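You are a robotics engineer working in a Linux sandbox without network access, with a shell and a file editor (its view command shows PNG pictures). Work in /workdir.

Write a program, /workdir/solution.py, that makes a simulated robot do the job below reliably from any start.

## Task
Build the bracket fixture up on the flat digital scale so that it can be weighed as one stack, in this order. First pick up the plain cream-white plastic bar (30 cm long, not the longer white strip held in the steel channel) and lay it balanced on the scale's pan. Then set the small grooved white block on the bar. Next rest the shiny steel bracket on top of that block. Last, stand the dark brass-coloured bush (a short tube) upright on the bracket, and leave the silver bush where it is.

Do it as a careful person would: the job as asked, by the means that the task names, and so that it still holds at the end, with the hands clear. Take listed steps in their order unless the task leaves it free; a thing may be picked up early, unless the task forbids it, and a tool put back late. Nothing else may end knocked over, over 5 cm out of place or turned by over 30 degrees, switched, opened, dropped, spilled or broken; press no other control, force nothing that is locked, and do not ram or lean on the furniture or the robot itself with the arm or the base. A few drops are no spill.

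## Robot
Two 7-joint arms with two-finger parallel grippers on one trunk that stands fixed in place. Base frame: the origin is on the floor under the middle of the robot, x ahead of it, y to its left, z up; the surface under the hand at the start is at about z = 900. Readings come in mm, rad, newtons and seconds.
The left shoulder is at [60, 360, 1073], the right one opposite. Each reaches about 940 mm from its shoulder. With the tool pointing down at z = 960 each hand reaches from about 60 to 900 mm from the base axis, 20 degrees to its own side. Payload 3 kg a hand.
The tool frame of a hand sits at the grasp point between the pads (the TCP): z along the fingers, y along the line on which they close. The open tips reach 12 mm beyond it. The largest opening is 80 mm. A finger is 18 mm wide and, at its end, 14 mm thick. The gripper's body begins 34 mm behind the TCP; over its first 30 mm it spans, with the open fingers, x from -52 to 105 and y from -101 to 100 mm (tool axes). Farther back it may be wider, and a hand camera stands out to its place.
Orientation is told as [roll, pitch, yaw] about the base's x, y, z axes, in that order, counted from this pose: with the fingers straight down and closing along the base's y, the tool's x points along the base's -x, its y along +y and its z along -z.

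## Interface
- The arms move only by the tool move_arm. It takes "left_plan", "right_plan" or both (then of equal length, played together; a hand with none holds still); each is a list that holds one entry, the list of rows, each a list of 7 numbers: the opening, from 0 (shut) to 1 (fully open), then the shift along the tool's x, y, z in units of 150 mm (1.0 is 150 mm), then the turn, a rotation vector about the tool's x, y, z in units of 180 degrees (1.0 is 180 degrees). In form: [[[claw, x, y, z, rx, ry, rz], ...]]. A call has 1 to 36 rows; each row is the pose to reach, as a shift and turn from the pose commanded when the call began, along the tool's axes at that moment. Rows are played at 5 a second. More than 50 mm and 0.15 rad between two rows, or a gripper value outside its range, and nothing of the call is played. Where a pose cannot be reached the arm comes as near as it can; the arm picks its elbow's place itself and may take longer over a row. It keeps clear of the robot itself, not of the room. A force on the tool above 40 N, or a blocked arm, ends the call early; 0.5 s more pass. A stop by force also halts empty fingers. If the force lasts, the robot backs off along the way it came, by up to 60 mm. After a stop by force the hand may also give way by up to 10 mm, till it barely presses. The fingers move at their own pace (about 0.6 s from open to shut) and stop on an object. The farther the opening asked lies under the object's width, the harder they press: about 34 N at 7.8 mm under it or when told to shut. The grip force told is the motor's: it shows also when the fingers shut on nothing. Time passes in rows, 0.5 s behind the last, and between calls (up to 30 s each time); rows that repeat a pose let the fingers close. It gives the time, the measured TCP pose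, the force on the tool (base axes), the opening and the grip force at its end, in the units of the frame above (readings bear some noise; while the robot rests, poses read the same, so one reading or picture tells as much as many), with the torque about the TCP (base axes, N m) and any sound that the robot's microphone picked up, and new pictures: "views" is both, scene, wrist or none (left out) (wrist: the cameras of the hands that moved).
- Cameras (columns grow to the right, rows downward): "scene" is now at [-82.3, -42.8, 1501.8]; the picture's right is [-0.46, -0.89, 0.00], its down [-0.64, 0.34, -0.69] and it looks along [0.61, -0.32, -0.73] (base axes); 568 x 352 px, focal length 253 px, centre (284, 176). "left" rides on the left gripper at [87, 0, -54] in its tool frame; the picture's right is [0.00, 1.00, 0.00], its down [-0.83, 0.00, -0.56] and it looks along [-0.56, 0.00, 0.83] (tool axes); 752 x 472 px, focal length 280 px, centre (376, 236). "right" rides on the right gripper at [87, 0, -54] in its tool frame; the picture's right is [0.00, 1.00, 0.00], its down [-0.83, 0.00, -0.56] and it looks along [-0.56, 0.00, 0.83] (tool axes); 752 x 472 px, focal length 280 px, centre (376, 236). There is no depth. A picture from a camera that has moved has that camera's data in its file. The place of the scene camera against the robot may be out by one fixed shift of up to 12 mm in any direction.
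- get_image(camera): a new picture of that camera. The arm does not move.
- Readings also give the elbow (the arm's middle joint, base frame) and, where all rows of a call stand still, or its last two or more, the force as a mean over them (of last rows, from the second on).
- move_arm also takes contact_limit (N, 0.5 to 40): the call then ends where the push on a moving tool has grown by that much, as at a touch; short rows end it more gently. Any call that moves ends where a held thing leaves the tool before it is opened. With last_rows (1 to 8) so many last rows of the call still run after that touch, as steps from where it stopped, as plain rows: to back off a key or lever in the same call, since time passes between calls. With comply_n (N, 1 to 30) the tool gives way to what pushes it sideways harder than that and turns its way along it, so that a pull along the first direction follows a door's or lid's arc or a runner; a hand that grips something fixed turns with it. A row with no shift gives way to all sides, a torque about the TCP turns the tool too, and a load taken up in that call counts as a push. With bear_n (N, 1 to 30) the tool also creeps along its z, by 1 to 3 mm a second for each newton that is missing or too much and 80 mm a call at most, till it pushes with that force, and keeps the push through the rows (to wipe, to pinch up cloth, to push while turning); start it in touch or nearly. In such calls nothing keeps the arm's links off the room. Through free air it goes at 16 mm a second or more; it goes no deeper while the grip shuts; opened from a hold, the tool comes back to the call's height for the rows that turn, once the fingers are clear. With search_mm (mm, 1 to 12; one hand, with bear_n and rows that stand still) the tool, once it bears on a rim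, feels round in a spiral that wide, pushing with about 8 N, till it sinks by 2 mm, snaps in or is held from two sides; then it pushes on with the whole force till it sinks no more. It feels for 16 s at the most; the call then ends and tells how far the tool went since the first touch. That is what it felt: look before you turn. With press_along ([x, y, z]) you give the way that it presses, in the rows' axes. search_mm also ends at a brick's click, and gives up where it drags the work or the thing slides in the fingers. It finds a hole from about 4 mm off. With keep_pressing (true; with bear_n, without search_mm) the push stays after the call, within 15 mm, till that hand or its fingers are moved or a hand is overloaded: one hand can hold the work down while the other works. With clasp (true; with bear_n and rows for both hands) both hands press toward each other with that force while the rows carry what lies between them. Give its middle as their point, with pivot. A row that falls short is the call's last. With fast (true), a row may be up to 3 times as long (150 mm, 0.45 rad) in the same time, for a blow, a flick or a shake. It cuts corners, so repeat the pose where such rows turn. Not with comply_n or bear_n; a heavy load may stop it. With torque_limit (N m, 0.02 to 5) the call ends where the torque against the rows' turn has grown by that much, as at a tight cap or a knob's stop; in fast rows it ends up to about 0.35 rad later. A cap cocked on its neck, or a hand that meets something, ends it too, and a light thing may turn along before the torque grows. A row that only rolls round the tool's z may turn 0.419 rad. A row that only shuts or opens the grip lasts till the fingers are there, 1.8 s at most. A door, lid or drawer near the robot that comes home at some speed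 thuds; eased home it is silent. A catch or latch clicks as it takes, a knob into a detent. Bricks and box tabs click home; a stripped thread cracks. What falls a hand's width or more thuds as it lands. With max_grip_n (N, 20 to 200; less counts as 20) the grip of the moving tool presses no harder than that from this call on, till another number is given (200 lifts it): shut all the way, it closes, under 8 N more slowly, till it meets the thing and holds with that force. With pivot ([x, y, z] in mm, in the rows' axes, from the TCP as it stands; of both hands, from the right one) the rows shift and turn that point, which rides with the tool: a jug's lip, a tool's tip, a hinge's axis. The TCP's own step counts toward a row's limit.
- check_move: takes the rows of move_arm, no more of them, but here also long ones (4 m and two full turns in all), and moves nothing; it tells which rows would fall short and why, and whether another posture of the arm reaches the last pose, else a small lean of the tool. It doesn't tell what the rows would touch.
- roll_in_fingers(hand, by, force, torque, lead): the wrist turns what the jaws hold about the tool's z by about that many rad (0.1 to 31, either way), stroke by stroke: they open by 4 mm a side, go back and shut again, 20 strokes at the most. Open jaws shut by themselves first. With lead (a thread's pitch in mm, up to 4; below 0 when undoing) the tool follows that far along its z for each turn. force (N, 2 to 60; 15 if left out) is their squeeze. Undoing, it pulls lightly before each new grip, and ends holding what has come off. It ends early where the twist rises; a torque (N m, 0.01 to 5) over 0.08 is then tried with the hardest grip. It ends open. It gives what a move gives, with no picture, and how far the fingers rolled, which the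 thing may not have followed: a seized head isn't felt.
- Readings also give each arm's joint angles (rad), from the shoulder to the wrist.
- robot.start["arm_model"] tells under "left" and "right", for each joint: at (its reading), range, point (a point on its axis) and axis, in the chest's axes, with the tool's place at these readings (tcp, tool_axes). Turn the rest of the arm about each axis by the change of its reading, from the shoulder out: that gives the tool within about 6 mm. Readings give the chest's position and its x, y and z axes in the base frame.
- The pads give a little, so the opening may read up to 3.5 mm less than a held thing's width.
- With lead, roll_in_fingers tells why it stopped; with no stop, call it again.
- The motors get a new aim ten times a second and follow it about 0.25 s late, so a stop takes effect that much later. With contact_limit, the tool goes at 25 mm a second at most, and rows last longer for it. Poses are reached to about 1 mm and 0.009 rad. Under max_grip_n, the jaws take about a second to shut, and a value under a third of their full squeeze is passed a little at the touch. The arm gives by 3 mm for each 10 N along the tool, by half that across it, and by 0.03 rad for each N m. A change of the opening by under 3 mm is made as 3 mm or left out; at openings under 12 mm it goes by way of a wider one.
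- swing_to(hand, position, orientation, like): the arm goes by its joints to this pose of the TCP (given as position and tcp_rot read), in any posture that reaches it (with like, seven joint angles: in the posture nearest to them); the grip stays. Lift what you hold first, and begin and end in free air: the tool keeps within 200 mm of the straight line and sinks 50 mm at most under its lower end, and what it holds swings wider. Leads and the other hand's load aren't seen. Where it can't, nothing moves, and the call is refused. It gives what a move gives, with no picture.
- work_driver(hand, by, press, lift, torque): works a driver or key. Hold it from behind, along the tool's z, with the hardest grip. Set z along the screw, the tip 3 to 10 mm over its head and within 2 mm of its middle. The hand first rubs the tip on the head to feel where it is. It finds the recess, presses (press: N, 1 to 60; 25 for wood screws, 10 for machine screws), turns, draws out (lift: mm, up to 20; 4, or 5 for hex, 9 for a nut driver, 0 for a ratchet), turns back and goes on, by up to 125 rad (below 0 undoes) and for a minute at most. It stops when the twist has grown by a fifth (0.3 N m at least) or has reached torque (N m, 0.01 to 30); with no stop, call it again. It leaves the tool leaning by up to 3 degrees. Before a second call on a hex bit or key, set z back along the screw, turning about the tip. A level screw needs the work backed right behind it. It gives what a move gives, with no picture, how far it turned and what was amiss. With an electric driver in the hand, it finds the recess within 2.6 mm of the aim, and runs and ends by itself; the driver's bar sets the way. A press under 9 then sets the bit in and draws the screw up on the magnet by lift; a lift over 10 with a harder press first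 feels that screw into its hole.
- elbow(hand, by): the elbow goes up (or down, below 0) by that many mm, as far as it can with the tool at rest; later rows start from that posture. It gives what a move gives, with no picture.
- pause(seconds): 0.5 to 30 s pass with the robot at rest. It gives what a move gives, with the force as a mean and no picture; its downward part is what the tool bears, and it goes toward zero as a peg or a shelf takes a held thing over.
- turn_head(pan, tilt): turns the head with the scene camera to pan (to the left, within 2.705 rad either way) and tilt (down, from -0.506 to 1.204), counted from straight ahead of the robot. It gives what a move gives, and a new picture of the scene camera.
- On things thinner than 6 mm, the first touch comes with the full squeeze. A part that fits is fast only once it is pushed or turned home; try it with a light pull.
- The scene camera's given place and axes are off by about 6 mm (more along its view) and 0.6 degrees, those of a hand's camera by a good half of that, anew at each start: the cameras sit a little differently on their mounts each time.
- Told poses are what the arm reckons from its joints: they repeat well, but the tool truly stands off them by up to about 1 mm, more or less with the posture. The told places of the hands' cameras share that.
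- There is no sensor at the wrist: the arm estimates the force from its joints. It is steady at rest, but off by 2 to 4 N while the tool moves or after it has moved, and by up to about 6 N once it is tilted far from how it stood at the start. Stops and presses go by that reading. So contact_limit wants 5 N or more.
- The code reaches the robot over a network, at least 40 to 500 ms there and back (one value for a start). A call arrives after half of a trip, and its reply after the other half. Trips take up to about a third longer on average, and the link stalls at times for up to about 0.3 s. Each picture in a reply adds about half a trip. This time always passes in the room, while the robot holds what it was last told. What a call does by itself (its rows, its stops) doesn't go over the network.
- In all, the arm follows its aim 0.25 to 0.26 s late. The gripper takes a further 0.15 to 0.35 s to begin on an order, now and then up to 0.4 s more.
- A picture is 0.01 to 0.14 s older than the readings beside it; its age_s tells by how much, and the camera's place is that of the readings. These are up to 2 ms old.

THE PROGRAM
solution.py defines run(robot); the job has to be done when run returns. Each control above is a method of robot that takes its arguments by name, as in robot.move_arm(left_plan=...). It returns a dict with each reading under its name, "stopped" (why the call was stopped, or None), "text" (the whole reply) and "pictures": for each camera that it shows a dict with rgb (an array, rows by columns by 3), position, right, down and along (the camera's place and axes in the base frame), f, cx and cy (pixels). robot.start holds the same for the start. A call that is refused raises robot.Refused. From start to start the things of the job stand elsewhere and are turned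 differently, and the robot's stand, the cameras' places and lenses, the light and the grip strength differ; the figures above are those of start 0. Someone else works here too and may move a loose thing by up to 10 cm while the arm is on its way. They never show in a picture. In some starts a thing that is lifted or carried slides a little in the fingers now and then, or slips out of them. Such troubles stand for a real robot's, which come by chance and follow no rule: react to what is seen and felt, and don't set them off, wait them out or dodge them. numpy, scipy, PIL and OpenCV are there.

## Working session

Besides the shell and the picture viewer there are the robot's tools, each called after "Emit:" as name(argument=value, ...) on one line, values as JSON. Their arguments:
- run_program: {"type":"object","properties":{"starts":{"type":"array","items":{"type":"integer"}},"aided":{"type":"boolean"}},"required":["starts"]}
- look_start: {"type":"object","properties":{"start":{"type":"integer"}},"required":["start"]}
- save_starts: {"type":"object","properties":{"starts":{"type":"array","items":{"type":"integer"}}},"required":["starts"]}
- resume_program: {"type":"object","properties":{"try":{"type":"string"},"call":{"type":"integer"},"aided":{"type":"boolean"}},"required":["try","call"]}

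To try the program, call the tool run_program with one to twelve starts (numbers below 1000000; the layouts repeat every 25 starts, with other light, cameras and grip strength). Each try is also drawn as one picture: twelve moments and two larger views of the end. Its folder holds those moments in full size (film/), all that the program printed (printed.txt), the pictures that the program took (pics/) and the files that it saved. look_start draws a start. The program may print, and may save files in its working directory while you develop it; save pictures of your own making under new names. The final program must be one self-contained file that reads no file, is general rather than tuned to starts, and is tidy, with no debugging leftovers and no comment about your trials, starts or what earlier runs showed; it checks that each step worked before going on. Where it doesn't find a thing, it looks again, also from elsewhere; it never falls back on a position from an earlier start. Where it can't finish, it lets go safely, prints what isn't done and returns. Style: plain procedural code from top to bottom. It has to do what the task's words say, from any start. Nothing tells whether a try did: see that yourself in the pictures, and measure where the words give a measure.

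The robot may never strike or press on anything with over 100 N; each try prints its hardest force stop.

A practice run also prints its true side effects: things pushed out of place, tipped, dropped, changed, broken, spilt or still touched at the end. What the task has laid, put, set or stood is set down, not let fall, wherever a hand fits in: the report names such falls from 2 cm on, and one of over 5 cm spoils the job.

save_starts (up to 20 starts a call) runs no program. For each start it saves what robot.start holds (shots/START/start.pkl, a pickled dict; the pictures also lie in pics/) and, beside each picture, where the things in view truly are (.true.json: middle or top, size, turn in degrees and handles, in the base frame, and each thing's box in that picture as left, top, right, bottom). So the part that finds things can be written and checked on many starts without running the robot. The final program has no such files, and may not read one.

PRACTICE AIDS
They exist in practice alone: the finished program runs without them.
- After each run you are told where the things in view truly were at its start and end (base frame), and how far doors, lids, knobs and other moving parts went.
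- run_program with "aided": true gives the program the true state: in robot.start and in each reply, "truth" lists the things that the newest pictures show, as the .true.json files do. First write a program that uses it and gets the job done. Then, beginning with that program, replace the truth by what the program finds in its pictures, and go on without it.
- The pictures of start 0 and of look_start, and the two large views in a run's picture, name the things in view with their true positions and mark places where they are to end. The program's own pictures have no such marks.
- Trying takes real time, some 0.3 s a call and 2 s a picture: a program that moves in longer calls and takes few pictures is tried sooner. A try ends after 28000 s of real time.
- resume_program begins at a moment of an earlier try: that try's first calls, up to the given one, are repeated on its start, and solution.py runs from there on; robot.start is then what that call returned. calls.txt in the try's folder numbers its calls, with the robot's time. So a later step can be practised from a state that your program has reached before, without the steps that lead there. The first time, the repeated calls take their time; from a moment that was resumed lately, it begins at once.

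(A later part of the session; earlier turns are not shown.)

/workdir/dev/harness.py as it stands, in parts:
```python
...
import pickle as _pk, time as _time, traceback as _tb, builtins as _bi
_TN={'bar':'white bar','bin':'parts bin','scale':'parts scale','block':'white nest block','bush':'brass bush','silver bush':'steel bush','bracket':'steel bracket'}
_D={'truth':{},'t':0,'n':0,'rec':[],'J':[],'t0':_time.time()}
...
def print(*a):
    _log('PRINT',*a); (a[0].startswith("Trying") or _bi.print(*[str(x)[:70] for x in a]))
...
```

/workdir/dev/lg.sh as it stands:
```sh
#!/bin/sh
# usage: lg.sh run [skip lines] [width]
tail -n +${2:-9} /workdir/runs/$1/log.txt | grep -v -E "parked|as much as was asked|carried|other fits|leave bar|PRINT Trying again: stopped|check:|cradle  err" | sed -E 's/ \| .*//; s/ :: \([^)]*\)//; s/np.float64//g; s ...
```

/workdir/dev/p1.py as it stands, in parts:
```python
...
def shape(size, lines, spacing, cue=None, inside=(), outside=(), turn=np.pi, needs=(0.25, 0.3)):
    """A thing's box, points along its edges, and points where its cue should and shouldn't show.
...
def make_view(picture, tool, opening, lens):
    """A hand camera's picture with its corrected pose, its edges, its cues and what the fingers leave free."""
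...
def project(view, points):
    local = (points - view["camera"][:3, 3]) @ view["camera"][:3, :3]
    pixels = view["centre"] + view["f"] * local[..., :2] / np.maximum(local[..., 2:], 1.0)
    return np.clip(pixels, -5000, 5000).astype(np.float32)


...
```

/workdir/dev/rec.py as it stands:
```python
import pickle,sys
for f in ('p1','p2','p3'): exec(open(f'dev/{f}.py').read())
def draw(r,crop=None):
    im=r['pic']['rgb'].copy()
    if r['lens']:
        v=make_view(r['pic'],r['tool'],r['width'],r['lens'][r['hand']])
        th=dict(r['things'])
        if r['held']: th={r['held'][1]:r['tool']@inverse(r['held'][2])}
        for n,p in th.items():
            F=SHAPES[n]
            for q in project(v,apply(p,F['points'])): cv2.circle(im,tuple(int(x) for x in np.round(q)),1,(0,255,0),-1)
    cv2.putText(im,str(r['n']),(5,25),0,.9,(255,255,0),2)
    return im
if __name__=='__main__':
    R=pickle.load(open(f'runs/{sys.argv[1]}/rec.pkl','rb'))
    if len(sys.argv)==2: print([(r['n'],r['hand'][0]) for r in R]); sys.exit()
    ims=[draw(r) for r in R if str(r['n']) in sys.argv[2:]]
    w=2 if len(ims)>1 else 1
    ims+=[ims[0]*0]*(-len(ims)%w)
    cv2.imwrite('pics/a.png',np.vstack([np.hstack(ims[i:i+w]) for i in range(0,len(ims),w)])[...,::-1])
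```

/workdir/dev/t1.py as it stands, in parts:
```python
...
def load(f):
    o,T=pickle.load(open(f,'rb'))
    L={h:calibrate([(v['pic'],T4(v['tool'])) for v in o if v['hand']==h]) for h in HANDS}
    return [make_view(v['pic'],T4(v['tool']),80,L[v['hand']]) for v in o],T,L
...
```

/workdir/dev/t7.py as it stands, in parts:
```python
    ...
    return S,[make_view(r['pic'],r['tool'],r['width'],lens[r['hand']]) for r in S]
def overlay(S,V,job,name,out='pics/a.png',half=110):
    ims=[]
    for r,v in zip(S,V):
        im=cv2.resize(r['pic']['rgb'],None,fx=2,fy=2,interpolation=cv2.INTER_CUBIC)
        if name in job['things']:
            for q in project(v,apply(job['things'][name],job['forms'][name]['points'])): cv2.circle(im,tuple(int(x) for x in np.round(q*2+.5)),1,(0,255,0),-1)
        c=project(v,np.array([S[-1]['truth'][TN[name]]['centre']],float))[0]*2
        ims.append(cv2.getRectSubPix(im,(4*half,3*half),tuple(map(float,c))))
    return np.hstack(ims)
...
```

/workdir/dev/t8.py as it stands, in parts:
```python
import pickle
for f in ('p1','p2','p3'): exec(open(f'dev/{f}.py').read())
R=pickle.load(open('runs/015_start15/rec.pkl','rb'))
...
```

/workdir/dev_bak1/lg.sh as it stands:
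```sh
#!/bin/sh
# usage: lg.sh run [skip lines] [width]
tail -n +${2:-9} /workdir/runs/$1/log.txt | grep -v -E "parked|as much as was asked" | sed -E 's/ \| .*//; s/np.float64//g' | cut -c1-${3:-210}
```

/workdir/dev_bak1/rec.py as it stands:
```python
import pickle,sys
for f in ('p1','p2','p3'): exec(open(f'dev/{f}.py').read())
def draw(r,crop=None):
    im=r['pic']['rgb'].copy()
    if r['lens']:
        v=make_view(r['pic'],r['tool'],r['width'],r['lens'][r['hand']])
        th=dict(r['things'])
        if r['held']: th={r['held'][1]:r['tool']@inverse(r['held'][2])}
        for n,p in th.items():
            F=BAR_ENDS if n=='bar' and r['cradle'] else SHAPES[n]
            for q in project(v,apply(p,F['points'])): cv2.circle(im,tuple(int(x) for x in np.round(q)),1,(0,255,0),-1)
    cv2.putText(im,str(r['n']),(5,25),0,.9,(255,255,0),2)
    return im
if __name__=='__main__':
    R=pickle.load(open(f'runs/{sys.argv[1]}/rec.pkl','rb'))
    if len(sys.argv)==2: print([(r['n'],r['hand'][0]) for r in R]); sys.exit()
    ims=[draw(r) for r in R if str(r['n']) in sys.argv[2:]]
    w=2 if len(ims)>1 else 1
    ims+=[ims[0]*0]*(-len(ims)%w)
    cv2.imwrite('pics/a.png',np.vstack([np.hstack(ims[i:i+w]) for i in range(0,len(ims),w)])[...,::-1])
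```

```bash
cd /workdir; for s in 4 7; do echo == $s; dev/lg.sh 017_start$s 9 170 | grep -v -E "shut|^[0-9]+ release|PRINT Trying again: chaos|^[0-9]+ hold" | awk '/find/{ if (p ~ /transfer/) {p=$0; next} } {p=$0; print}' | sed -E 's/ tool .*clear/ clear/; s/true y/y/' | cut -c1-125; done
```

```text
== 4
17 bar goal (488,159,918 y90 t0) [0, 0] 0 pan (488,159,918 y-0 t0)
20 find bar True (460,-301,1025 y-90 t0) err [ 0 -1 0. ] y-90 t90 z[1025, 1047] 0.56/0.83
21 bar goal (488,159,918 y90 t0) [0, 0] 0 pan (488,159,918 y-0 t0)
28 find scale True (470,158,900 y-0 t0) err [ 0 -1 0. ] y-90 t0 z[900, 918] 0.50/0.81
34 find bar True (488,156,918 y-91 t0) err [ 0. -2 0. ] y-90 t90 z[918, 940] 0.59/0.85
37 transfer block left cost 5 grip [ 0. 0. 17.] lean 18 skew 0 clear 117
45 CHAOS drop block (544,235,960 y87 t0) d 3
57 find block True (593,232,911 y-73 t23) err [ 0 -1 -0] y-74 t24 z[900, 948] 0.57/0.89
58 transfer block left cost 8 grip [18. 0. 20.] lean 0 skew 15 clear 11
72 find block True (619,440,900 y-60 t0) err [ 1 -0. 0. ] y-60 t0 z[900, 926] 0.48/0.77
74 transfer block left cost 0 grip [ 0. 0. 15.] lean 0 skew 0 clear 64
81 CHAOS drop block (537,264,960 y-79 t0) d -1
93 find block True (595,263,910 y-81 t20) err [ 0 -1 -0] y-80 t20 z[900, 945] 0.53/0.86
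94 transfer block left cost 7 grip [ 0. 0. 17.] lean 12 skew 6 clear 7
109 find block True (619,440,900 y-60 t0) err [1 0 0. ] y-60 t0 z[900, 926] 0.52/0.77
111 transfer block left cost 0 grip [ 0. 0. 15.] lean 0 skew 0 clear 65
118 CHAOS drop block (606,248,938 y-77 t0) d 36
135 find block True (602,245,909 y-79 t18) err [ 0 -0 0. ] y-79 t18 z[900, 944] 0.54/0.91
144 find block True (603,245,909 y-79 t18) err [ 1. -0 -0] y-79 t18 z[900, 944] 0.59/0.89
145 transfer block left cost 6 grip [ 0. 0. 22.] lean 12 skew 6 clear 12
160 find block True (620,439,900 y-61 t0) err [1. 0 0. ] y-61 t0 z[900, 926] 0.52/0.77
162 transfer block left cost 0 grip [ 0. 0. 15.] lean 0 skew 0 clear 64
176 find block True (490,158,940 y-90 t0) err [ 2 -0 0. ] y-90 t0 z[940, 966] 0.44/0.51
183 transfer bracket right cost 2 grip [16. 0. 23.] lean 24 skew 0 clear 21
191 CHAOS drop bracket (578,97,986 y9 t0) d 8
203 find bracket True (573,90,926 y20 t21) err [ 1 -1 0] y23 t20 z[895, 989] 0.46/0.76
204 transfer bracket left cost 3 grip [16. 0. 22.] lean 12 skew 2 clear 27
220 find bracket True (620,477,900 y57 t0) err [ 2. -1 0. ] y57 t0 z[900, 934] 0.43/0.77
222 transfer bracket left cost 0 grip [16. 0. 20.] lean 0 skew 0 clear 100
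229 CHAOS drop bracket (524,247,986 y26 t0) d -13
241 find bracket True (533,259,940 y-2 t0) err [ 1 -1 0. ] y-2 t0 z[940, 974] 0.45/0.66
243 transfer bracket left cost 0 grip [16. 0. 20.] lean 0 skew 0 clear 19
250 CHAOS drop bracket (511,208,986 y-8 t0) d -26
262 find bracket True (518,229,955 y-7 t27) err [ 0 -0 0] y-6 t27 z[937, 1003] 0.35/0.81
263 transfer bracket left cost 3 grip [16. 0. 21.] lean 6 skew 9 clear 21
277 find bracket True (620,480,900 y-1 t0) err [ 1 -0 0. ] y-1 t0 z[900, 934] 0.45/0.77
279 transfer bracket left cost 0 grip [16. 0. 20.] lean 0 skew 0 clear 83
293 find bracket True (488,159,966 y-46 t0) err [ 0 -1 0. ] y-46 t0 z[966, 1000] 0.41/0.62
296 transfer bush right cost 0 grip [ 0. 0. 25.] lean 0 skew 0 clear 41
304 CHAOS drop bush (594,71,1020 y6 t0) d 25
321 find bush True (594,70,900 y-0 t0) err [-0. -0 0] y-68 t0 z[900, 935] 0.44/0.79
331 find bush True (594,70,900 y-0 t0) err [ 0 -0 0] y-68 t0 z[900, 935] 0.48/0.86
334 transfer bush right cost 2 grip [ 0. 0. 27.] lean 18 skew 0 clear 16
342 CHAOS drop bush (550,105,1020 y-47 t0) d -20
355 find bush True (647,60,900 y-43 t0) err [ 0 -0 1. ] y46 t90 z[894, 935] :: L(647,60,900 y-43 t0) 0.41/0.84
356 transfer bush right cost 2 grip [ 5. -0. 17.] lean 20 skew 0 clear 51
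359 PRINT Trying again: the bush has been moved
364 transfer bush left cost 1 grip [ 0. 0. 25.] lean 0 skew 0 clear 50
367 PRINT Trying again: the bush has been moved
372 transfer bush right cost 16 grip [ 5. -0. 17.] lean 20 skew 0 clear 50
387 find bush True (692,-41,900 y-0 t0) err [-0 -2 0] y55 t180 z[900, 935] 0.49/0.77
395 transfer bush left cost 1 grip [ 0. 0. 27.] lean 12 skew 0 clear 85
403 CHAOS drop bush (609,44,992 y5 t0) d 51
416 find bush True (609,43,900 y-0 t0) err [ 1 -1 0] y60 t180 z[900, 935] 0.49/0.91
418 transfer bush left cost 2 grip [ 0. 0. 27.] lean 12 skew 0 clear 18
433 find bush True (500,154,968 y-0 t0) err [ 1 -1 -0] y11 t180 z[969, 1004] 0.34/0.77
444 find bush True (500,155,968 y-0 t0) err [ 1 -0 -0] y11 t180 z[969, 1004] 0.49/0.76
444 find bracket True (492,159,966 y-48 t0) err [ 0 -2 0. ] y-48 t0 z[966, 1000] 0.43/0.75
444 find bar True (488,158,918 y-90 t0) err [ 0 -0 0. ] y-90 t90 z[918, 940] 0.67/0.83
444 PRINT The stack stands on the scale.
444 end, real 1347
== 7
17 bar goal (483,-49,918 y165 t0) [0, 0] 5 pan (491,-49,918 y-1 t0)
20 find bar True (462,-250,1025 y-90 t0) err [ 2 -0 0. ] y-90 t90 z[1025, 1047] 0.61/0.84
21 bar goal (483,-49,918 y165 t0) [0, 0] 5 pan (491,-49,918 y-1 t0)
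28 find scale True (473,-49,900 y-0 t0) err [3 0 0. ] y-90 t0 z[900, 918] 0.48/0.54
34 find bar True (487,-51,918 y-15 t0) err [ 5. -0 0. ] y-15 t90 z[918, 940] 0.61/0.78
37 transfer block left cost 0 grip [ 0. 0. 16.] lean 6 skew 0 clear 82
45 CHAOS drop block (589,43,960 y-32 t0) d 20
58 find block True (591,47,910 y-28 t19) err [1 1 0] y-29 t20 z[900, 945] 0.59/0.91
59 transfer block left cost 4 grip [ 0. 0. 21.] lean 6 skew 6 clear 17
66 move: row 12 (left hand): SLIP ([666, 208, 942], [-0, 0, -0], 0)
79 find block True (644,159,900 y-15 t0) err [2 2. 0. ] y-15 t0 z[900, 926] 0.62/0.91
80 transfer block left cost 0 grip [ 0. 0. 15.] lean 0 skew 0 clear 30
88 CHAOS drop block (553,39,960 y-15 t0) d 14
105 find block True (559,45,912 y-11 t26) err [ 1 0 -1] y-11 t27 z[900, 951] 0.58/0.89
115 find block True (559,45,915 y-11 t26) err [1. 1 2] y-11 t27 z[900, 951] 0.59/0.91
117 transfer block left cost 6 grip [ 0. 0. 21.] lean 6 skew 9 clear 14
131 find block True (700,279,900 y0 t0) err [0 0 0. ] y0 t0 z[900, 926] 0.52/0.77
133 transfer block left cost 0 grip [ 0. 0. 15.] lean 0 skew 0 clear 67
140 CHAOS drop block (539,32,960 y-11 t0) d 8
153 find block True (549,52,912 y1 t21) err [1 1 1] y0 t22 z[900, 947] 0.57/0.91
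154 transfer block left cost 5 grip [ 0. 0. 20.] lean 0 skew 7 clear 16
168 find block True (700,279,900 y31 t0) err [0 0 0. ] y30 t0 z[900, 926] 0.51/0.77
171 transfer block left cost 0 grip [ 0. 0. 15.] lean 0 skew 0 clear 54
185 find block True (486,-50,940 y-14 t0) err [0 1 0. ] y-15 t0 z[940, 966] 0.35/0.46
188 transfer bracket right cost 0 grip [16. 0. 20.] lean 0 skew 0 clear 18
195 CHAOS drop bracket (661,-112,1015 y92 t0) d 37
207 find bracket True (677,-100,900 y73 t0) err [1 0 0. ] y73 t0 z[900, 934] 0.46/0.81
208 transfer bracket right cost 5 grip [ 20. -31. 21.] lean 0 skew 0 clear 30
215 move: row 4 (right hand): SLIP ([711, -90, 1007], [1, -0, -0], 0)
226 find bracket True (688,-92,900 y69 t0) err [ 1 -0 0. ] y68 t0 z[900, 934] 0.44/0.84
227 transfer bracket right cost 5 grip [ 20. -31. 21.] lean 0 skew 0 clear 30
235 CHAOS drop bracket (557,-140,1045 y72 t0) d 16
252 find bracket True (567,-93,940 y59 t0) err [3 1 0. ] y59 t0 z[940, 974] 0.51/0.31
262 find bracket True (566,-95,940 y59 t0) err [ 2 -0 0. ] y59 t0 z[940, 974] 0.40/0.66
263 transfer bracket left cost 5 grip [ 20. -31. 21.] lean 0 skew 0 clear 26
270 move: row 4 (left hand): SLIP ([603, -93, 1037], [-1, 2, -0], 0)
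281 find bracket True (575,-91,940 y59 t0) err [ 2 -0 0. ] y58 t0 z[940, 974] 0.39/0.66
282 transfer bracket left cost 5 grip [ 20. -31. 21.] lean 0 skew 0 clear 31
297 find bracket True (484,-50,966 y58 t0) err [ 2. -0 0. ] y57 t0 z[966, 1000] 0.39/0.76
300 transfer bush left cost 0 grip [ 0. 0. 25.] lean 0 skew 0 clear 63
307 CHAOS drop bush (541,160,961 y-5 t0) d 135
319 find bush True (542,161,900 y-0 t0) err [1 1 0] y80 t0 z[900, 935] 0.53/0.78
320 transfer bush right cost 0 grip [ 0. 0. 25.] lean 0 skew 0 clear 26
328 CHAOS drop bush (512,42,1020 y-2 t0) d 17
341 find bush True (573,126,900 y-0 t0) err [1 2. 0] y71 t0 z[900, 935] 0.53/0.82
343 transfer bush left cost 0 grip [ 0. 0. 25.] lean 0 skew 0 clear 25
350 CHAOS drop bush (507,-8,1020 y-50 t0) d -34
367 find bush True (506,-8,968 y-0 t0) err [ 1 0 -0] y19 t0 z[969, 1004] 0.42/0.80
376 find bush True (507,-8,968 y-0 t0) err [ 2. 0 -0] y19 t0 z[969, 1004] 0.52/0.80
377 transfer bush right cost 0 grip [ 0. 0. 25.] lean 0 skew 0 clear -19
383 move: row 4 (right hand): SLIP ([500, -22, 1044], [1, 0, -0], 0)
394 find bush True (507,-7,968 y-0 t0) err [ 1 0 -0] y11 t0 z[969, 1004] 0.46/0.83
395 transfer bush left cost 0 grip [ 0. 0. 25.] lean 0 skew 0 clear -19
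409 find bush True (489,-41,966 y-0 t0) err [ 2 -0 -2] y2 t0 z[969, 1004] 0.39/0.71
418 find bush True (488,-40,968 y-0 t0) err [ 1 0 -0] y2 t0 z[969, 1004] 0.49/0.86
418 find bracket True (484,-50,966 y58 t0) err [2 0 0. ] y57 t0 z[966, 1000] 0.43/0.83
418 find bar True (483,-50,918 y-15 t0) err [1 0 0. ] y-15 t90 z[918, 940] 0.71/0.81
418 PRINT The stack stands on the scale.
418 end, real 1333
```

```bash
cd /workdir; cat > dev/lc.sh <<'E'
#!/bin/sh
# compact log: lc.sh run first_n last_n
dev/lg.sh $1 1 400 | awk -v a=$2 -v b=${3:-9999} '$1>=a && $1<=b' | grep -v -E "shut|^[0-9]+ release|PRINT Trying again: chaos" | uniq -f1 | sed -E 's/ tool .*clear/ clear/; s/true y/y/; s/PRINT Trying again:/!/' | cut -c1-${4:-135}
E
chmod +x dev/lc.sh; for s in 5 6 8 10; do echo == $s; grep -E "CHAOS|SLIP|left the" runs/017_start$s/log.txt | cut -c1-90 | tail -4; done
```

```text
== 5
[348 937s] move: stopped in row 6 (left hand): the held thing left the tool; the commanded
[348 937s] PRINT Trying again: stopped in row 6 (left hand): the held thing left the tool;
[553 1624s] move: stopped in row 4 (right hand): the held thing left the tool; the command
[553 1624s] PRINT Trying again: stopped in row 4 (right hand): the held thing left the too
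== 6
[43 121s] move: stopped in row 6 (left hand): the held thing left the tool; the commanded 
[43 121s] PRINT Trying again: stopped in row 6 (left hand): the held thing left the tool; 
[66 174s] CHAOS drop block (501.2,23.1,960.0 y-5 t0) d 5
== 8
[44 109s] CHAOS drop block (570.4,375.0,960.2 y-28 t0) d 36
[64 148s] CHAOS drop block (568.9,375.6,960.1 y-28 t0) d 33
[90 202s] CHAOS drop block (589.1,304.8,960.0 y-54 t0) d 22
[157 346s] CHAOS drop bracket (554.1,170.8,986.0 y-161 t0) d -17
== 10
[192 454s] CHAOS drop bracket (480.8,255.2,986.1 y84 t0) d -16
[229 553s] CHAOS drop bracket (497.5,287.6,986.0 y58 t0) d 7
[362 930s] CHAOS drop bush (607.0,83.2,930.0 y1 t0) d 93
[384 981s] CHAOS drop bush (537.8,133.5,990.0 y5 t0) d 19
```

```bash
cd /workdir; echo 5; dev/lc.sh 017_start5 14 260 | head -48; echo 6; dev/lc.sh 017_start6 36 200 | head -16; echo 8; dev/lc.sh 017_start8 157 260 | head -12; echo 10;  dev/lc.sh 017_start10 360 | head -24
```

```text
5
17 bar goal (441,53,918 y90 t0) [0, 0] 0 pan (441,53,918 y-0 t0)
20 find bar True (410,-349,1025 y-90 t0) err [0 0 0. ] y-90 t90 z[1025, 1047] 0.57/0.83
21 bar goal (441,53,918 y90 t0) [0, 0] 0 pan (441,53,918 y-0 t0)
28 find scale True (419,55,900 y-0 t0) err [-0 3 0. ] y-90 t0 z[900, 918] 0.46/0.81
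34 find bar True (440,54,918 y-90 t0) err [0 0 0. ] y-90 t90 z[918, 940] 0.60/0.86
37 transfer block left cost 0 grip [ 0. 0. 15.] lean 0 skew 0 clear 45
39 find block True (670,477,900 y-81 t0) err [ 0 -0 0. ] y-81 t0 z[900, 926] 0.52/0.77
44 CHAOS drop block (493,152,960 y-88 t0) d 4
57 find block True (497,171,910 y-85 t11) err [ 1 0 -0] y-86 t12 z[900, 947] 0.60/0.73
58 transfer block left cost 10 grip [ 0. 21. 29.] lean 6 skew 0 clear 33
61 find block True (496,170,910 y-85 t11) err [ 0 -0 -0] y-86 t12 z[900, 947] 0.54/0.58
66 hold block w 17 change (-0,-0,0 y-0 t1) nominal err [-0 -0 -0] y-90 t1 z[921, 948] fit err [-0 -0 0. ] 0.41/0.59
73 find block True (580,319,900 y-90 t0) err [-0 -0 0. ] y-90 t0 z[900, 926] 0.52/0.77
75 transfer block left cost 0 grip [ 0. 0. 15.] lean 0 skew 0 clear 96
77 find block True (580,319,900 y-90 t0) err [-0 -0 0. ] y-90 t0 z[900, 926] 0.53/0.77
82 CHAOS drop block (464,118,960 y-83 t0) d -12
95 find block True (523,148,914 y78 t16) err [ 1 0 -0] y-102 t16 z[900, 953] 0.58/0.91
96 transfer block left cost 4 grip [18. 0. 17.] lean 12 skew 0 clear 15
99 find block True (521,148,914 y78 t16) err [ 0 -0 -0] y-102 t16 z[900, 953] 0.54/0.63
104 hold block w 60 change (0,0,-1 y-0 t1) nominal err [ 0 -1 -0] y-90 t1 z[921, 949] fit err [-0 -0 -1] 0.25/0.34
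111 find block True (580,320,900 y-90 t0) err [-0 -0 0. ] y-90 t0 z[900, 926] 0.54/0.77
113 transfer block left cost 0 grip [ 0. 0. 15.] lean 0 skew 0 clear 97
115 find block True (580,320,900 y-90 t0) err [-0 -0 0. ] y-90 t0 z[900, 926] 0.53/0.77
120 CHAOS drop block (474,135,960 y96 t0) d 5
138 find block True (523,158,911 y-54 t22) err [ 1 0 -0] y-54 t24 z[900, 948] 0.50/0.91
147 find block True (522,157,911 y-54 t23) err [ 0 -0 -0] y-54 t24 z[900, 948] 0.56/0.88
148 transfer block left cost 4 grip [ 0. 0. 21.] lean 6 skew 8 clear 16
150 find block True (521,156,911 y-54 t23) err [-0 -1. -0] y-54 t24 z[900, 948] 0.52/0.77
155 hold block w 60 change (-0,-1,-1 y-0 t1) nominal err [ 0 -0 1] y-30 t4 z[917, 949] fit err [-0 -1 0] 0.26/0.71
162 find block True (580,321,900 y-29 t0) err [0 0 0. ] y-30 t0 z[900, 926] 0.53/0.77
164 transfer block left cost 0 grip [ 0. 0. 15.] lean 0 skew 0 clear 72
166 find block True (580,321,900 y-30 t0) err [0 0 0. ] y-30 t0 z[900, 926] 0.54/0.77
171 hold block w 59 change (0,0,0 y-0 t0) nominal err [ 0 -1 22. ] y-81 t1 z[939, 967] fit err [ 0 -1 22. ] 0.10/0.25
178 find block True (471,58,918 y-70 t0) err [ 0 -0 0. ] y-71 t0 z[918, 944] 0.56/0.54
180 transfer block left cost 36 grip [ 0. 21. 28.] lean 0 skew 0 clear -6
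184 find block True (471,58,918 y-71 t0) err [ 0 -0 0. ] y-71 t0 z[918, 944] 0.55/0.52
189 hold block w 17 change (0,0,-4 y0 t1) nominal err [-0 -0 4] y-81 t0 z[958, 984] fit err [-0 -0 -0] 0.29/0.43
196 find block True (468,62,918 y-70 t0) err [-0. -1. 0.] y-70 t0 z[918, 944] 0.57/0.54
198 transfer block left cost 36 grip [ 0. 21. 28.] lean 0 skew 0 clear -6
202 find block True (468,62,918 y-70 t0) err [ 0. -0 0. ] y-70 t0 z[918, 944] 0.55/0.52
207 hold block w 17 change (0,-0,0 y-0 t0) nominal err [ 0 -0 0] y-81 t0 z[962, 989] fit err [ 0 -0 0] 0.31/0.46
214 find block True (472,64,918 y-70 t0) err [0 0. 0. ] y-71 t0 z[918, 944] 0.57/0.53
216 transfer block left cost 36 grip [ 0. 21. 28.] lean 0 skew 0 clear -6
220 find block True (472,64,918 y-71 t0) err [0 0. 0. ] y-71 t0 z[918, 944] 0.55/0.49
225 hold block w 17 change (-0,-0,-0 y-0 t1) nominal err [ 0 -1 -0] y-81 t1 z[961, 988] fit err [ 0 -1 -0] 0.32/0.46
232 find block True (469,63,918 y-75 t0) err [-0 -0 0. ] y-75 t0 z[918, 944] 0.55/0.54
234 transfer block left cost 36 grip [ 0. -21. 28.] lean 0 skew 0 clear -6
238 find block True (469,63,918 y-75 t0) err [-0 -0 0. ] y-75 t0 z[918, 944] 0.55/0.52
6
37 transfer block left cost 0 grip [ 0. 0. 15.] lean 0 skew 0 clear 24
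39 find block True (569,279,900 y6 t0) err [0 0. 0. ] y6 t0 z[900, 926] 0.49/0.77
43 move: row 6 (left hand): SLIP ([554, 221, 969], [2, 2, 1], 9)
58 find block True (568,265,900 y4 t0) err [1. 0 0. ] y4 t0 z[900, 926] 0.54/0.91
59 transfer block left cost 1 grip [ 0. 0. 17.] lean 12 skew 0 clear 19
61 find block True (567,265,900 y3 t0) err [0 0 0. ] y4 t0 z[900, 926] 0.53/0.77
66 CHAOS drop block (501,23,960 y-5 t0) d 5
79 find block True (507,33,921 y-1 t70) err [ 7 -15 -3] y-3 t90 z[900, 960] 0.37/0.69
80 transfer block left cost 51 grip [-34. 0. 26.] lean 6 skew 28 clear 27
82 find block True (549,15,918 y-2 t0) err [ 48 -45 1. ] y-3 t90 z[900, 960] 0.27/0.34
82 ! the block has been moved
87 transfer block right cost 11 grip [ 0. 21. 28.] lean 0 skew 0 clear 12
90 find block True (511,60,900 y-2 t0) err [ 10 -0 -17. ] y-3 t90 z[900, 960] 0.34/0.29
90 ! the block has been moved
95 transfer block right cost 10 grip [ 0. 21. 29.] lean 6 skew 0 clear 25
98 find block True (507,44,900 y-4 t0) err [ 6 -16 -17. ] y-3 t90 z[900, 960] 0.27/0.30
8
157 CHAOS drop bracket (554,170,986 y-161 t0) d -17
171 find bracket False ('true', [558, 179, 956]) 0.15/0.58
184 find bracket True (759,-575,959 y-84 t65) err [ 217. -753 10] y-171 t29 z[899, 1014] 0.34/0.62
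193 find bracket True (800,-561,938 y90 t17) err [ 238 -737 -1] y-171 t29 z[899, 1014] 0.30/0.80
194 transfer bracket right cost 29 grip [11. 32. 38.] lean 42 skew 0 clear 3
197 find bracket False ('true', [558, 179, 956]) 0.19/0.69
197 ! the bracket isn't where it was
209 find bracket True (791,-564,950 y87 t17) err [ 230 -739 10] y-171 t29 z[899, 1014] 0.32/0.80
210 transfer bracket right cost 19 grip [11. 32. 38.] lean 24 skew 0 clear 6
213 find bracket True (828,-467,900 y96 t0) err [ 270. -646 -39. ] y-171 t29 z[899, 1014] 0.20/0.60
213 ! the bracket has been moved
216 transfer bracket right cost 29 grip [16. 0. 22.] lean 18 skew 0 clear -5
10
362 CHAOS drop bush (607,83,930 y1 t0) d 93
375 find bush True (609,81,900 y-0 t0) err [ 0 -0 0] y100 t0 z[900, 935] 0.50/0.90
376 transfer bush right cost 0 grip [ 0. 0. 25.] lean 0 skew 0 clear 75
379 find bush True (606,82,900 y-0 t0) err [-2 0 0] y100 t0 z[900, 935] 0.48/0.71
384 CHAOS drop bush (537,133,990 y5 t0) d 19
397 find bush True (621,139,900 y6 t0) err [ 0 -2. 1. ] y96 t90 z[894, 935] :: L(621,139,900 y6 t0) 0.45/0.78
398 transfer bush left cost 2 grip [ 5. -0. 17.] lean 20 skew 0 clear 30
401 find bush True (660,142,900 y-0 t0) err [39 1 3] y96 t90 z[894, 935] 0.27/0.51
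401 ! the bush has been moved
406 transfer bush left cost 1 grip [ 0. 0. 25.] lean 0 skew 0 clear 56
409 find bush False ('true', [621, 141, 914]) :: L(621,138,900 y-4 t0) 0.20/0.77
409 ! the bush isn't where it was
420 find bush True (621,139,900 y4 t0) err [ 0 -1 1. ] y96 t90 z[894, 935] 0.75/0.00
421 transfer bush left cost 16 grip [ 5. -0. 17.] lean 20 skew 0 clear 30
424 find bush True (660,142,900 y-0 t0) err [39 1 3] y96 t90 z[894, 935] 0.27/0.53
424 ! the bush has been moved
429 transfer bush left cost 4 grip [ 0. 0. 27.] lean 18 skew 0 clear 90
432 find bush True (622,139,900 y6 t0) err [ 1 -1 1. ] y96 t90 z[894, 935] :: L(622,139,900 y6 t0) 0.40/0.66
432 ! the bush has been moved
436 transfer bush left cost 30 grip [-5. 0. 17.] lean 20 skew 0 clear -4
438 find bush False ('true', [621, 141, 914]) 0.22/0.49
438 ! the bush isn't where it was
454 find bush True (621,139,900 y6 t0) err [-0. -1 1. ] y96 t90 z[894, 935] 0.66/-0.00
463 find bush True (621,139,900 y6 t0) err [ 0 -1 1. ] y96 t90 z[894, 935] :: L(621,139,900 y6 t0) 0.40/0.85
```

```bash
cd /workdir; cat > dev/crop.py <<'E'
import pickle,sys
for f in ('p1','p2','p3'): exec(open(f'dev/{f}.py').read())
TN={'bar':'white bar','block':'white nest block','bush':'brass bush','bracket':'steel bracket','silver':'steel bush'}
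name,half,zoom=sys.argv[1],int(sys.argv[2]),float(sys.argv[3]); ims=[]
for a in sys.argv[4:]:
    run,ns=a.split(':'); R=pickle.load(open(f'runs/{run}/rec.pkl','rb'))
    for r in R:
        if str(r['n']) in ns.split(','):
            v=make_view(r['pic'],r['tool'],r['width'],r['lens'][r['hand']]); t=r['truth'][TN[name]]
            u,w=project(v,np.array([t['centre']],float))[0]
            im=cv2.getRectSubPix(r['pic']['rgb'],(2*half,2*half),(float(u),float(w)))
            im=cv2.resize(im,None,fx=zoom,fy=zoom,interpolation=cv2.INTER_CUBIC)
            cv2.putText(im,f"{r['n']} t{t['tilt']} y{t['yaw']}",(3,16),0,.5,(255,255,0),1); ims.append(im)
w=min(len(ims),int(1500//ims[0].shape[1])); ims+=[ims[0]*0]*(-len(ims)%w)
cv2.imwrite('pics/a.png',np.vstack([np.hstack(ims[i:i+w]) for i in range(0,len(ims),w)])[...,::-1])
E
python3 - <<'E'
import pickle
for s,a,b in((4,296,445),(10,384,440)):
    R=pickle.load(open(f'runs/017_start{s}/rec.pkl','rb')); print([r['n'] for r in R if a<r['n']<b])
E
python3 dev/crop.py bush 50 3 017_start4:299,337,351,353,355,359,367,375,380,387,398,421,426 017_start10:401,409,424,432
```

```text
[299, 311, 312, 314, 315, 317, 318, 320, 321, 326, 328, 330, 337, 350, 352, 354, 359, 367, 375, 380, 387, 398, 411, 413, 415, 421, 426, 433, 439, 441, 443]
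[392, 394, 396, 401, 409, 415, 417, 419, 424, 432, 438]
```

View /workdir/pics/a.png

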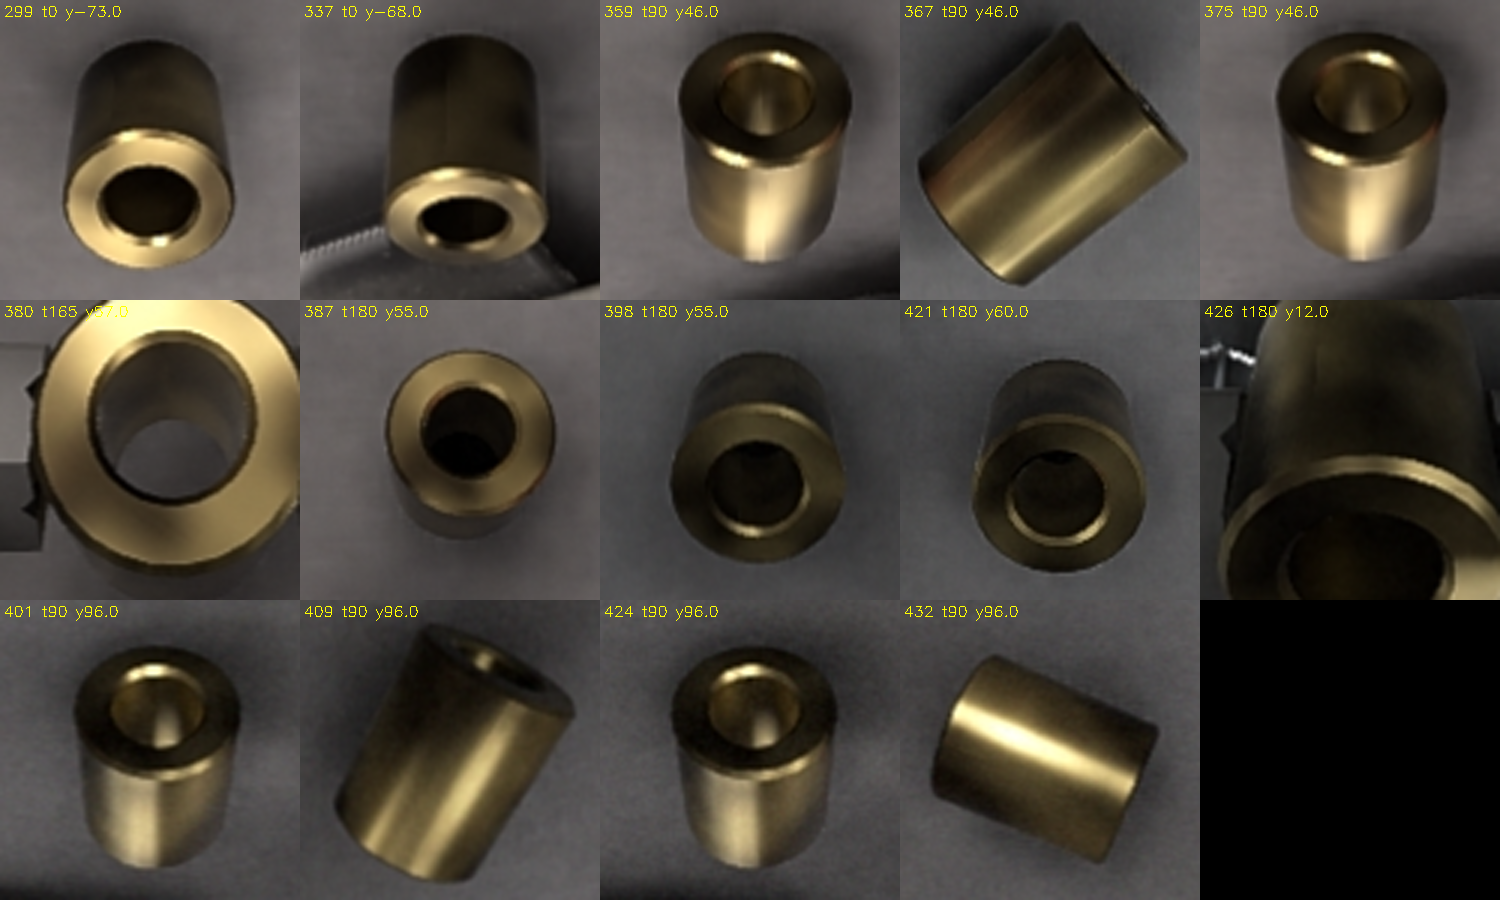

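```bash
cd /workdir; cat dev/t7.py; python3 - <<'E'
import pickle
R=pickle.load(open('runs/017_start5/rec.pkl','rb'))
last=None
for r in R:
    t=r['truth'].get('white bar'); b=r['things'].get('bar')
    if t and b is not None and r['n']<200:
        s=(t['centre'],t['yaw'],b[:2,3].round().tolist())
        if s!=last: print(r['n'],s)
        last=s
R=pickle.load(open('runs/017_start8/rec.pkl','rb')); print([r['n'] for r in R if 155<r['n']<200])
E
grep -n "other fits" runs/017_start5/log.txt | sed -n 1,14p | cut -c1-150; python3 dev/rec.py 017_start8 166 168 170
```

```text
# re-run find on recorded pictures: t7.py RUN name n1 n2 ... [lost]
import pickle,sys,time
for f in ('p1','p2','p3'): exec(open(f'dev/{f}.py').read())
TN={'bar':'white bar','bin':'parts bin','scale':'parts scale','block':'white nest block','bush':'brass bush','silver bush':'steel bush','bracket':'steel bracket'}
def ps(p): return f"({p[0,3]:.0f},{p[1,3]:.0f},{p[2,3]:.0f} y{np.degrees(heading(p)):.0f} r{np.degrees(np.arcsin(p[2,1])):.0f} p{np.degrees(np.arcsin(p[2,0])):.0f})"
FITS=[]; _refine=refine
def refine(*a,**k):
    r=_refine(*a,**k); FITS.append((r,a[1])); return r
def best(n=4):
    F=sorted(FITS,key=lambda f:-f[0][1]-.4*f[0][2]); out=[]
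    for (p,e,c),form in F:
        if all(length(p[:3,3]-q[:3,3])>5 for q,_ in out): out.append((p,f"{'L' if form is LYING_BUSH else ''}{ps(p)} {e:.2f}/{c:.2f}"))
    FITS.clear(); return ' | '.join(s for _,s in out[:n])
def views_of(R,ns):
    lens=next(r['lens'] for r in R if r['lens']); S=[r for r in R if r['n'] in ns]
    return S,[make_view(r['pic'],r['tool'],r['width'],lens[r['hand']]) for r in S]
def overlay(S,V,job,name,out='pics/a.png',half=110):
    ims=[]
    for r,v in zip(S,V):
        im=cv2.resize(r['pic']['rgb'],None,fx=2,fy=2,interpolation=cv2.INTER_CUBIC)
        if name in job['things']:
            for q in project(v,apply(job['things'][name],job['forms'][name]['points'])): cv2.circle(im,tuple(int(x) for x in np.round(q*2+.5)),1,(0,255,0),-1)
        c=project(v,np.array([S[-1]['truth'][TN[name]]['centre']],float))[0]*2
        ims.append(cv2.getRectSubPix(im,(4*half,3*half),tuple(map(float,c))))
    return np.hstack(ims)
if __name__=='__main__':
    R=pickle.load(open(f'runs/{sys.argv[1]}/rec.pkl','rb')); name=sys.argv[2]
    S,V=views_of(R,[int(x) for x in sys.argv[3:]]); T=S[-1]['truth'][TN[name]]
    job={'things':{k:v for k,v in S[-1]['things'].items() if k!=name},'forms':dict(SHAPES),'lost':{name:1}}
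    t0=time.time(); ok=find(job,name,V,around(frame(T['centre']),220))
    print(ok,ok and ps(job['things'][name]),'true',T['centre'],T['yaw'],T['tilt'],round(time.time()-t0),'s ::',best())
    cv2.imwrite('pics/a.png',overlay(S,V,job,name)[...,::-1])
19 ([410.0, -350.0, 1036.0], -90.0, [412.0, -350.0])
27 ([440.0, 52.0, 1092.0], -90.0, [441.0, 53.0])
33 ([440.0, 54.0, 929.0], -90.0, [441.0, 53.0])
39 ([440.0, 54.0, 929.0], -90.0, [440.0, 55.0])
52 ([425.0, 50.0, 929.0], -81.0, [440.0, 55.0])
61 ([425.0, 50.0, 929.0], -81.0, [426.0, 51.0])
150 ([425.0, 50.0, 929.0], -81.0, [427.0, 51.0])
171 ([387.0, 19.0, 929.0], -72.0, [427.0, 51.0])
178 ([388.0, 19.0, 929.0], -72.0, [427.0, 51.0])
[166, 168, 170, 174, 175, 177, 178, 180, 181, 183, 184, 188, 190, 192, 197]
1:[13 17s]   other fits (4.6,-0.0,-4.4 y-0 t0) 0.63/0.00 | (4.3,-1.1,4.4 y-0 t0) 0.61/0.00
32:[61 174s]   other fits (426.4,51.2,918.0 y99 t0) 0.68/0.87
51:[99 270s]   other fits (426.2,51.0,918.0 y99 t0) 0.69/0.88
72:[150 397s]   other fits (426.6,50.9,918.0 y99 t0) 0.66/0.86
151:[287 727s]   other fits (441.0,47.6,940.0 y-77 t0) 0.23/0.28
161:[308 799s]   other fits (442.5,52.4,940.0 y-73 t0) 0.21/0.22
171:[327 875s]   other fits (445.5,53.4,940.0 y-73 t0) 0.19/0.28
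194:[380 1045s]   other fits (427.5,45.5,940.0 y-79 t0) 0.04/0.49
217:[425 1187s]   other fits (414.8,58.2,940.0 y-72 t0) 0.01/0.01
230:[452 1274s]   other fits (458.9,48.4,940.0 y-73 t0) 0.23/0.58
243:[479 1360s]   other fits (459.3,53.2,940.0 y-69 t0) 0.22/0.57
258:[522 1510s]   other fits (459.6,50.0,940.0 y-73 t0) 0.23/0.58
271:[549 1605s]   other fits (423.6,54.1,940.0 y-68 t0) 0.00/0.02
284:[573 1695s]   other fits (461.9,58.5,940.0 y-75 t0) 0.22/0.61
```

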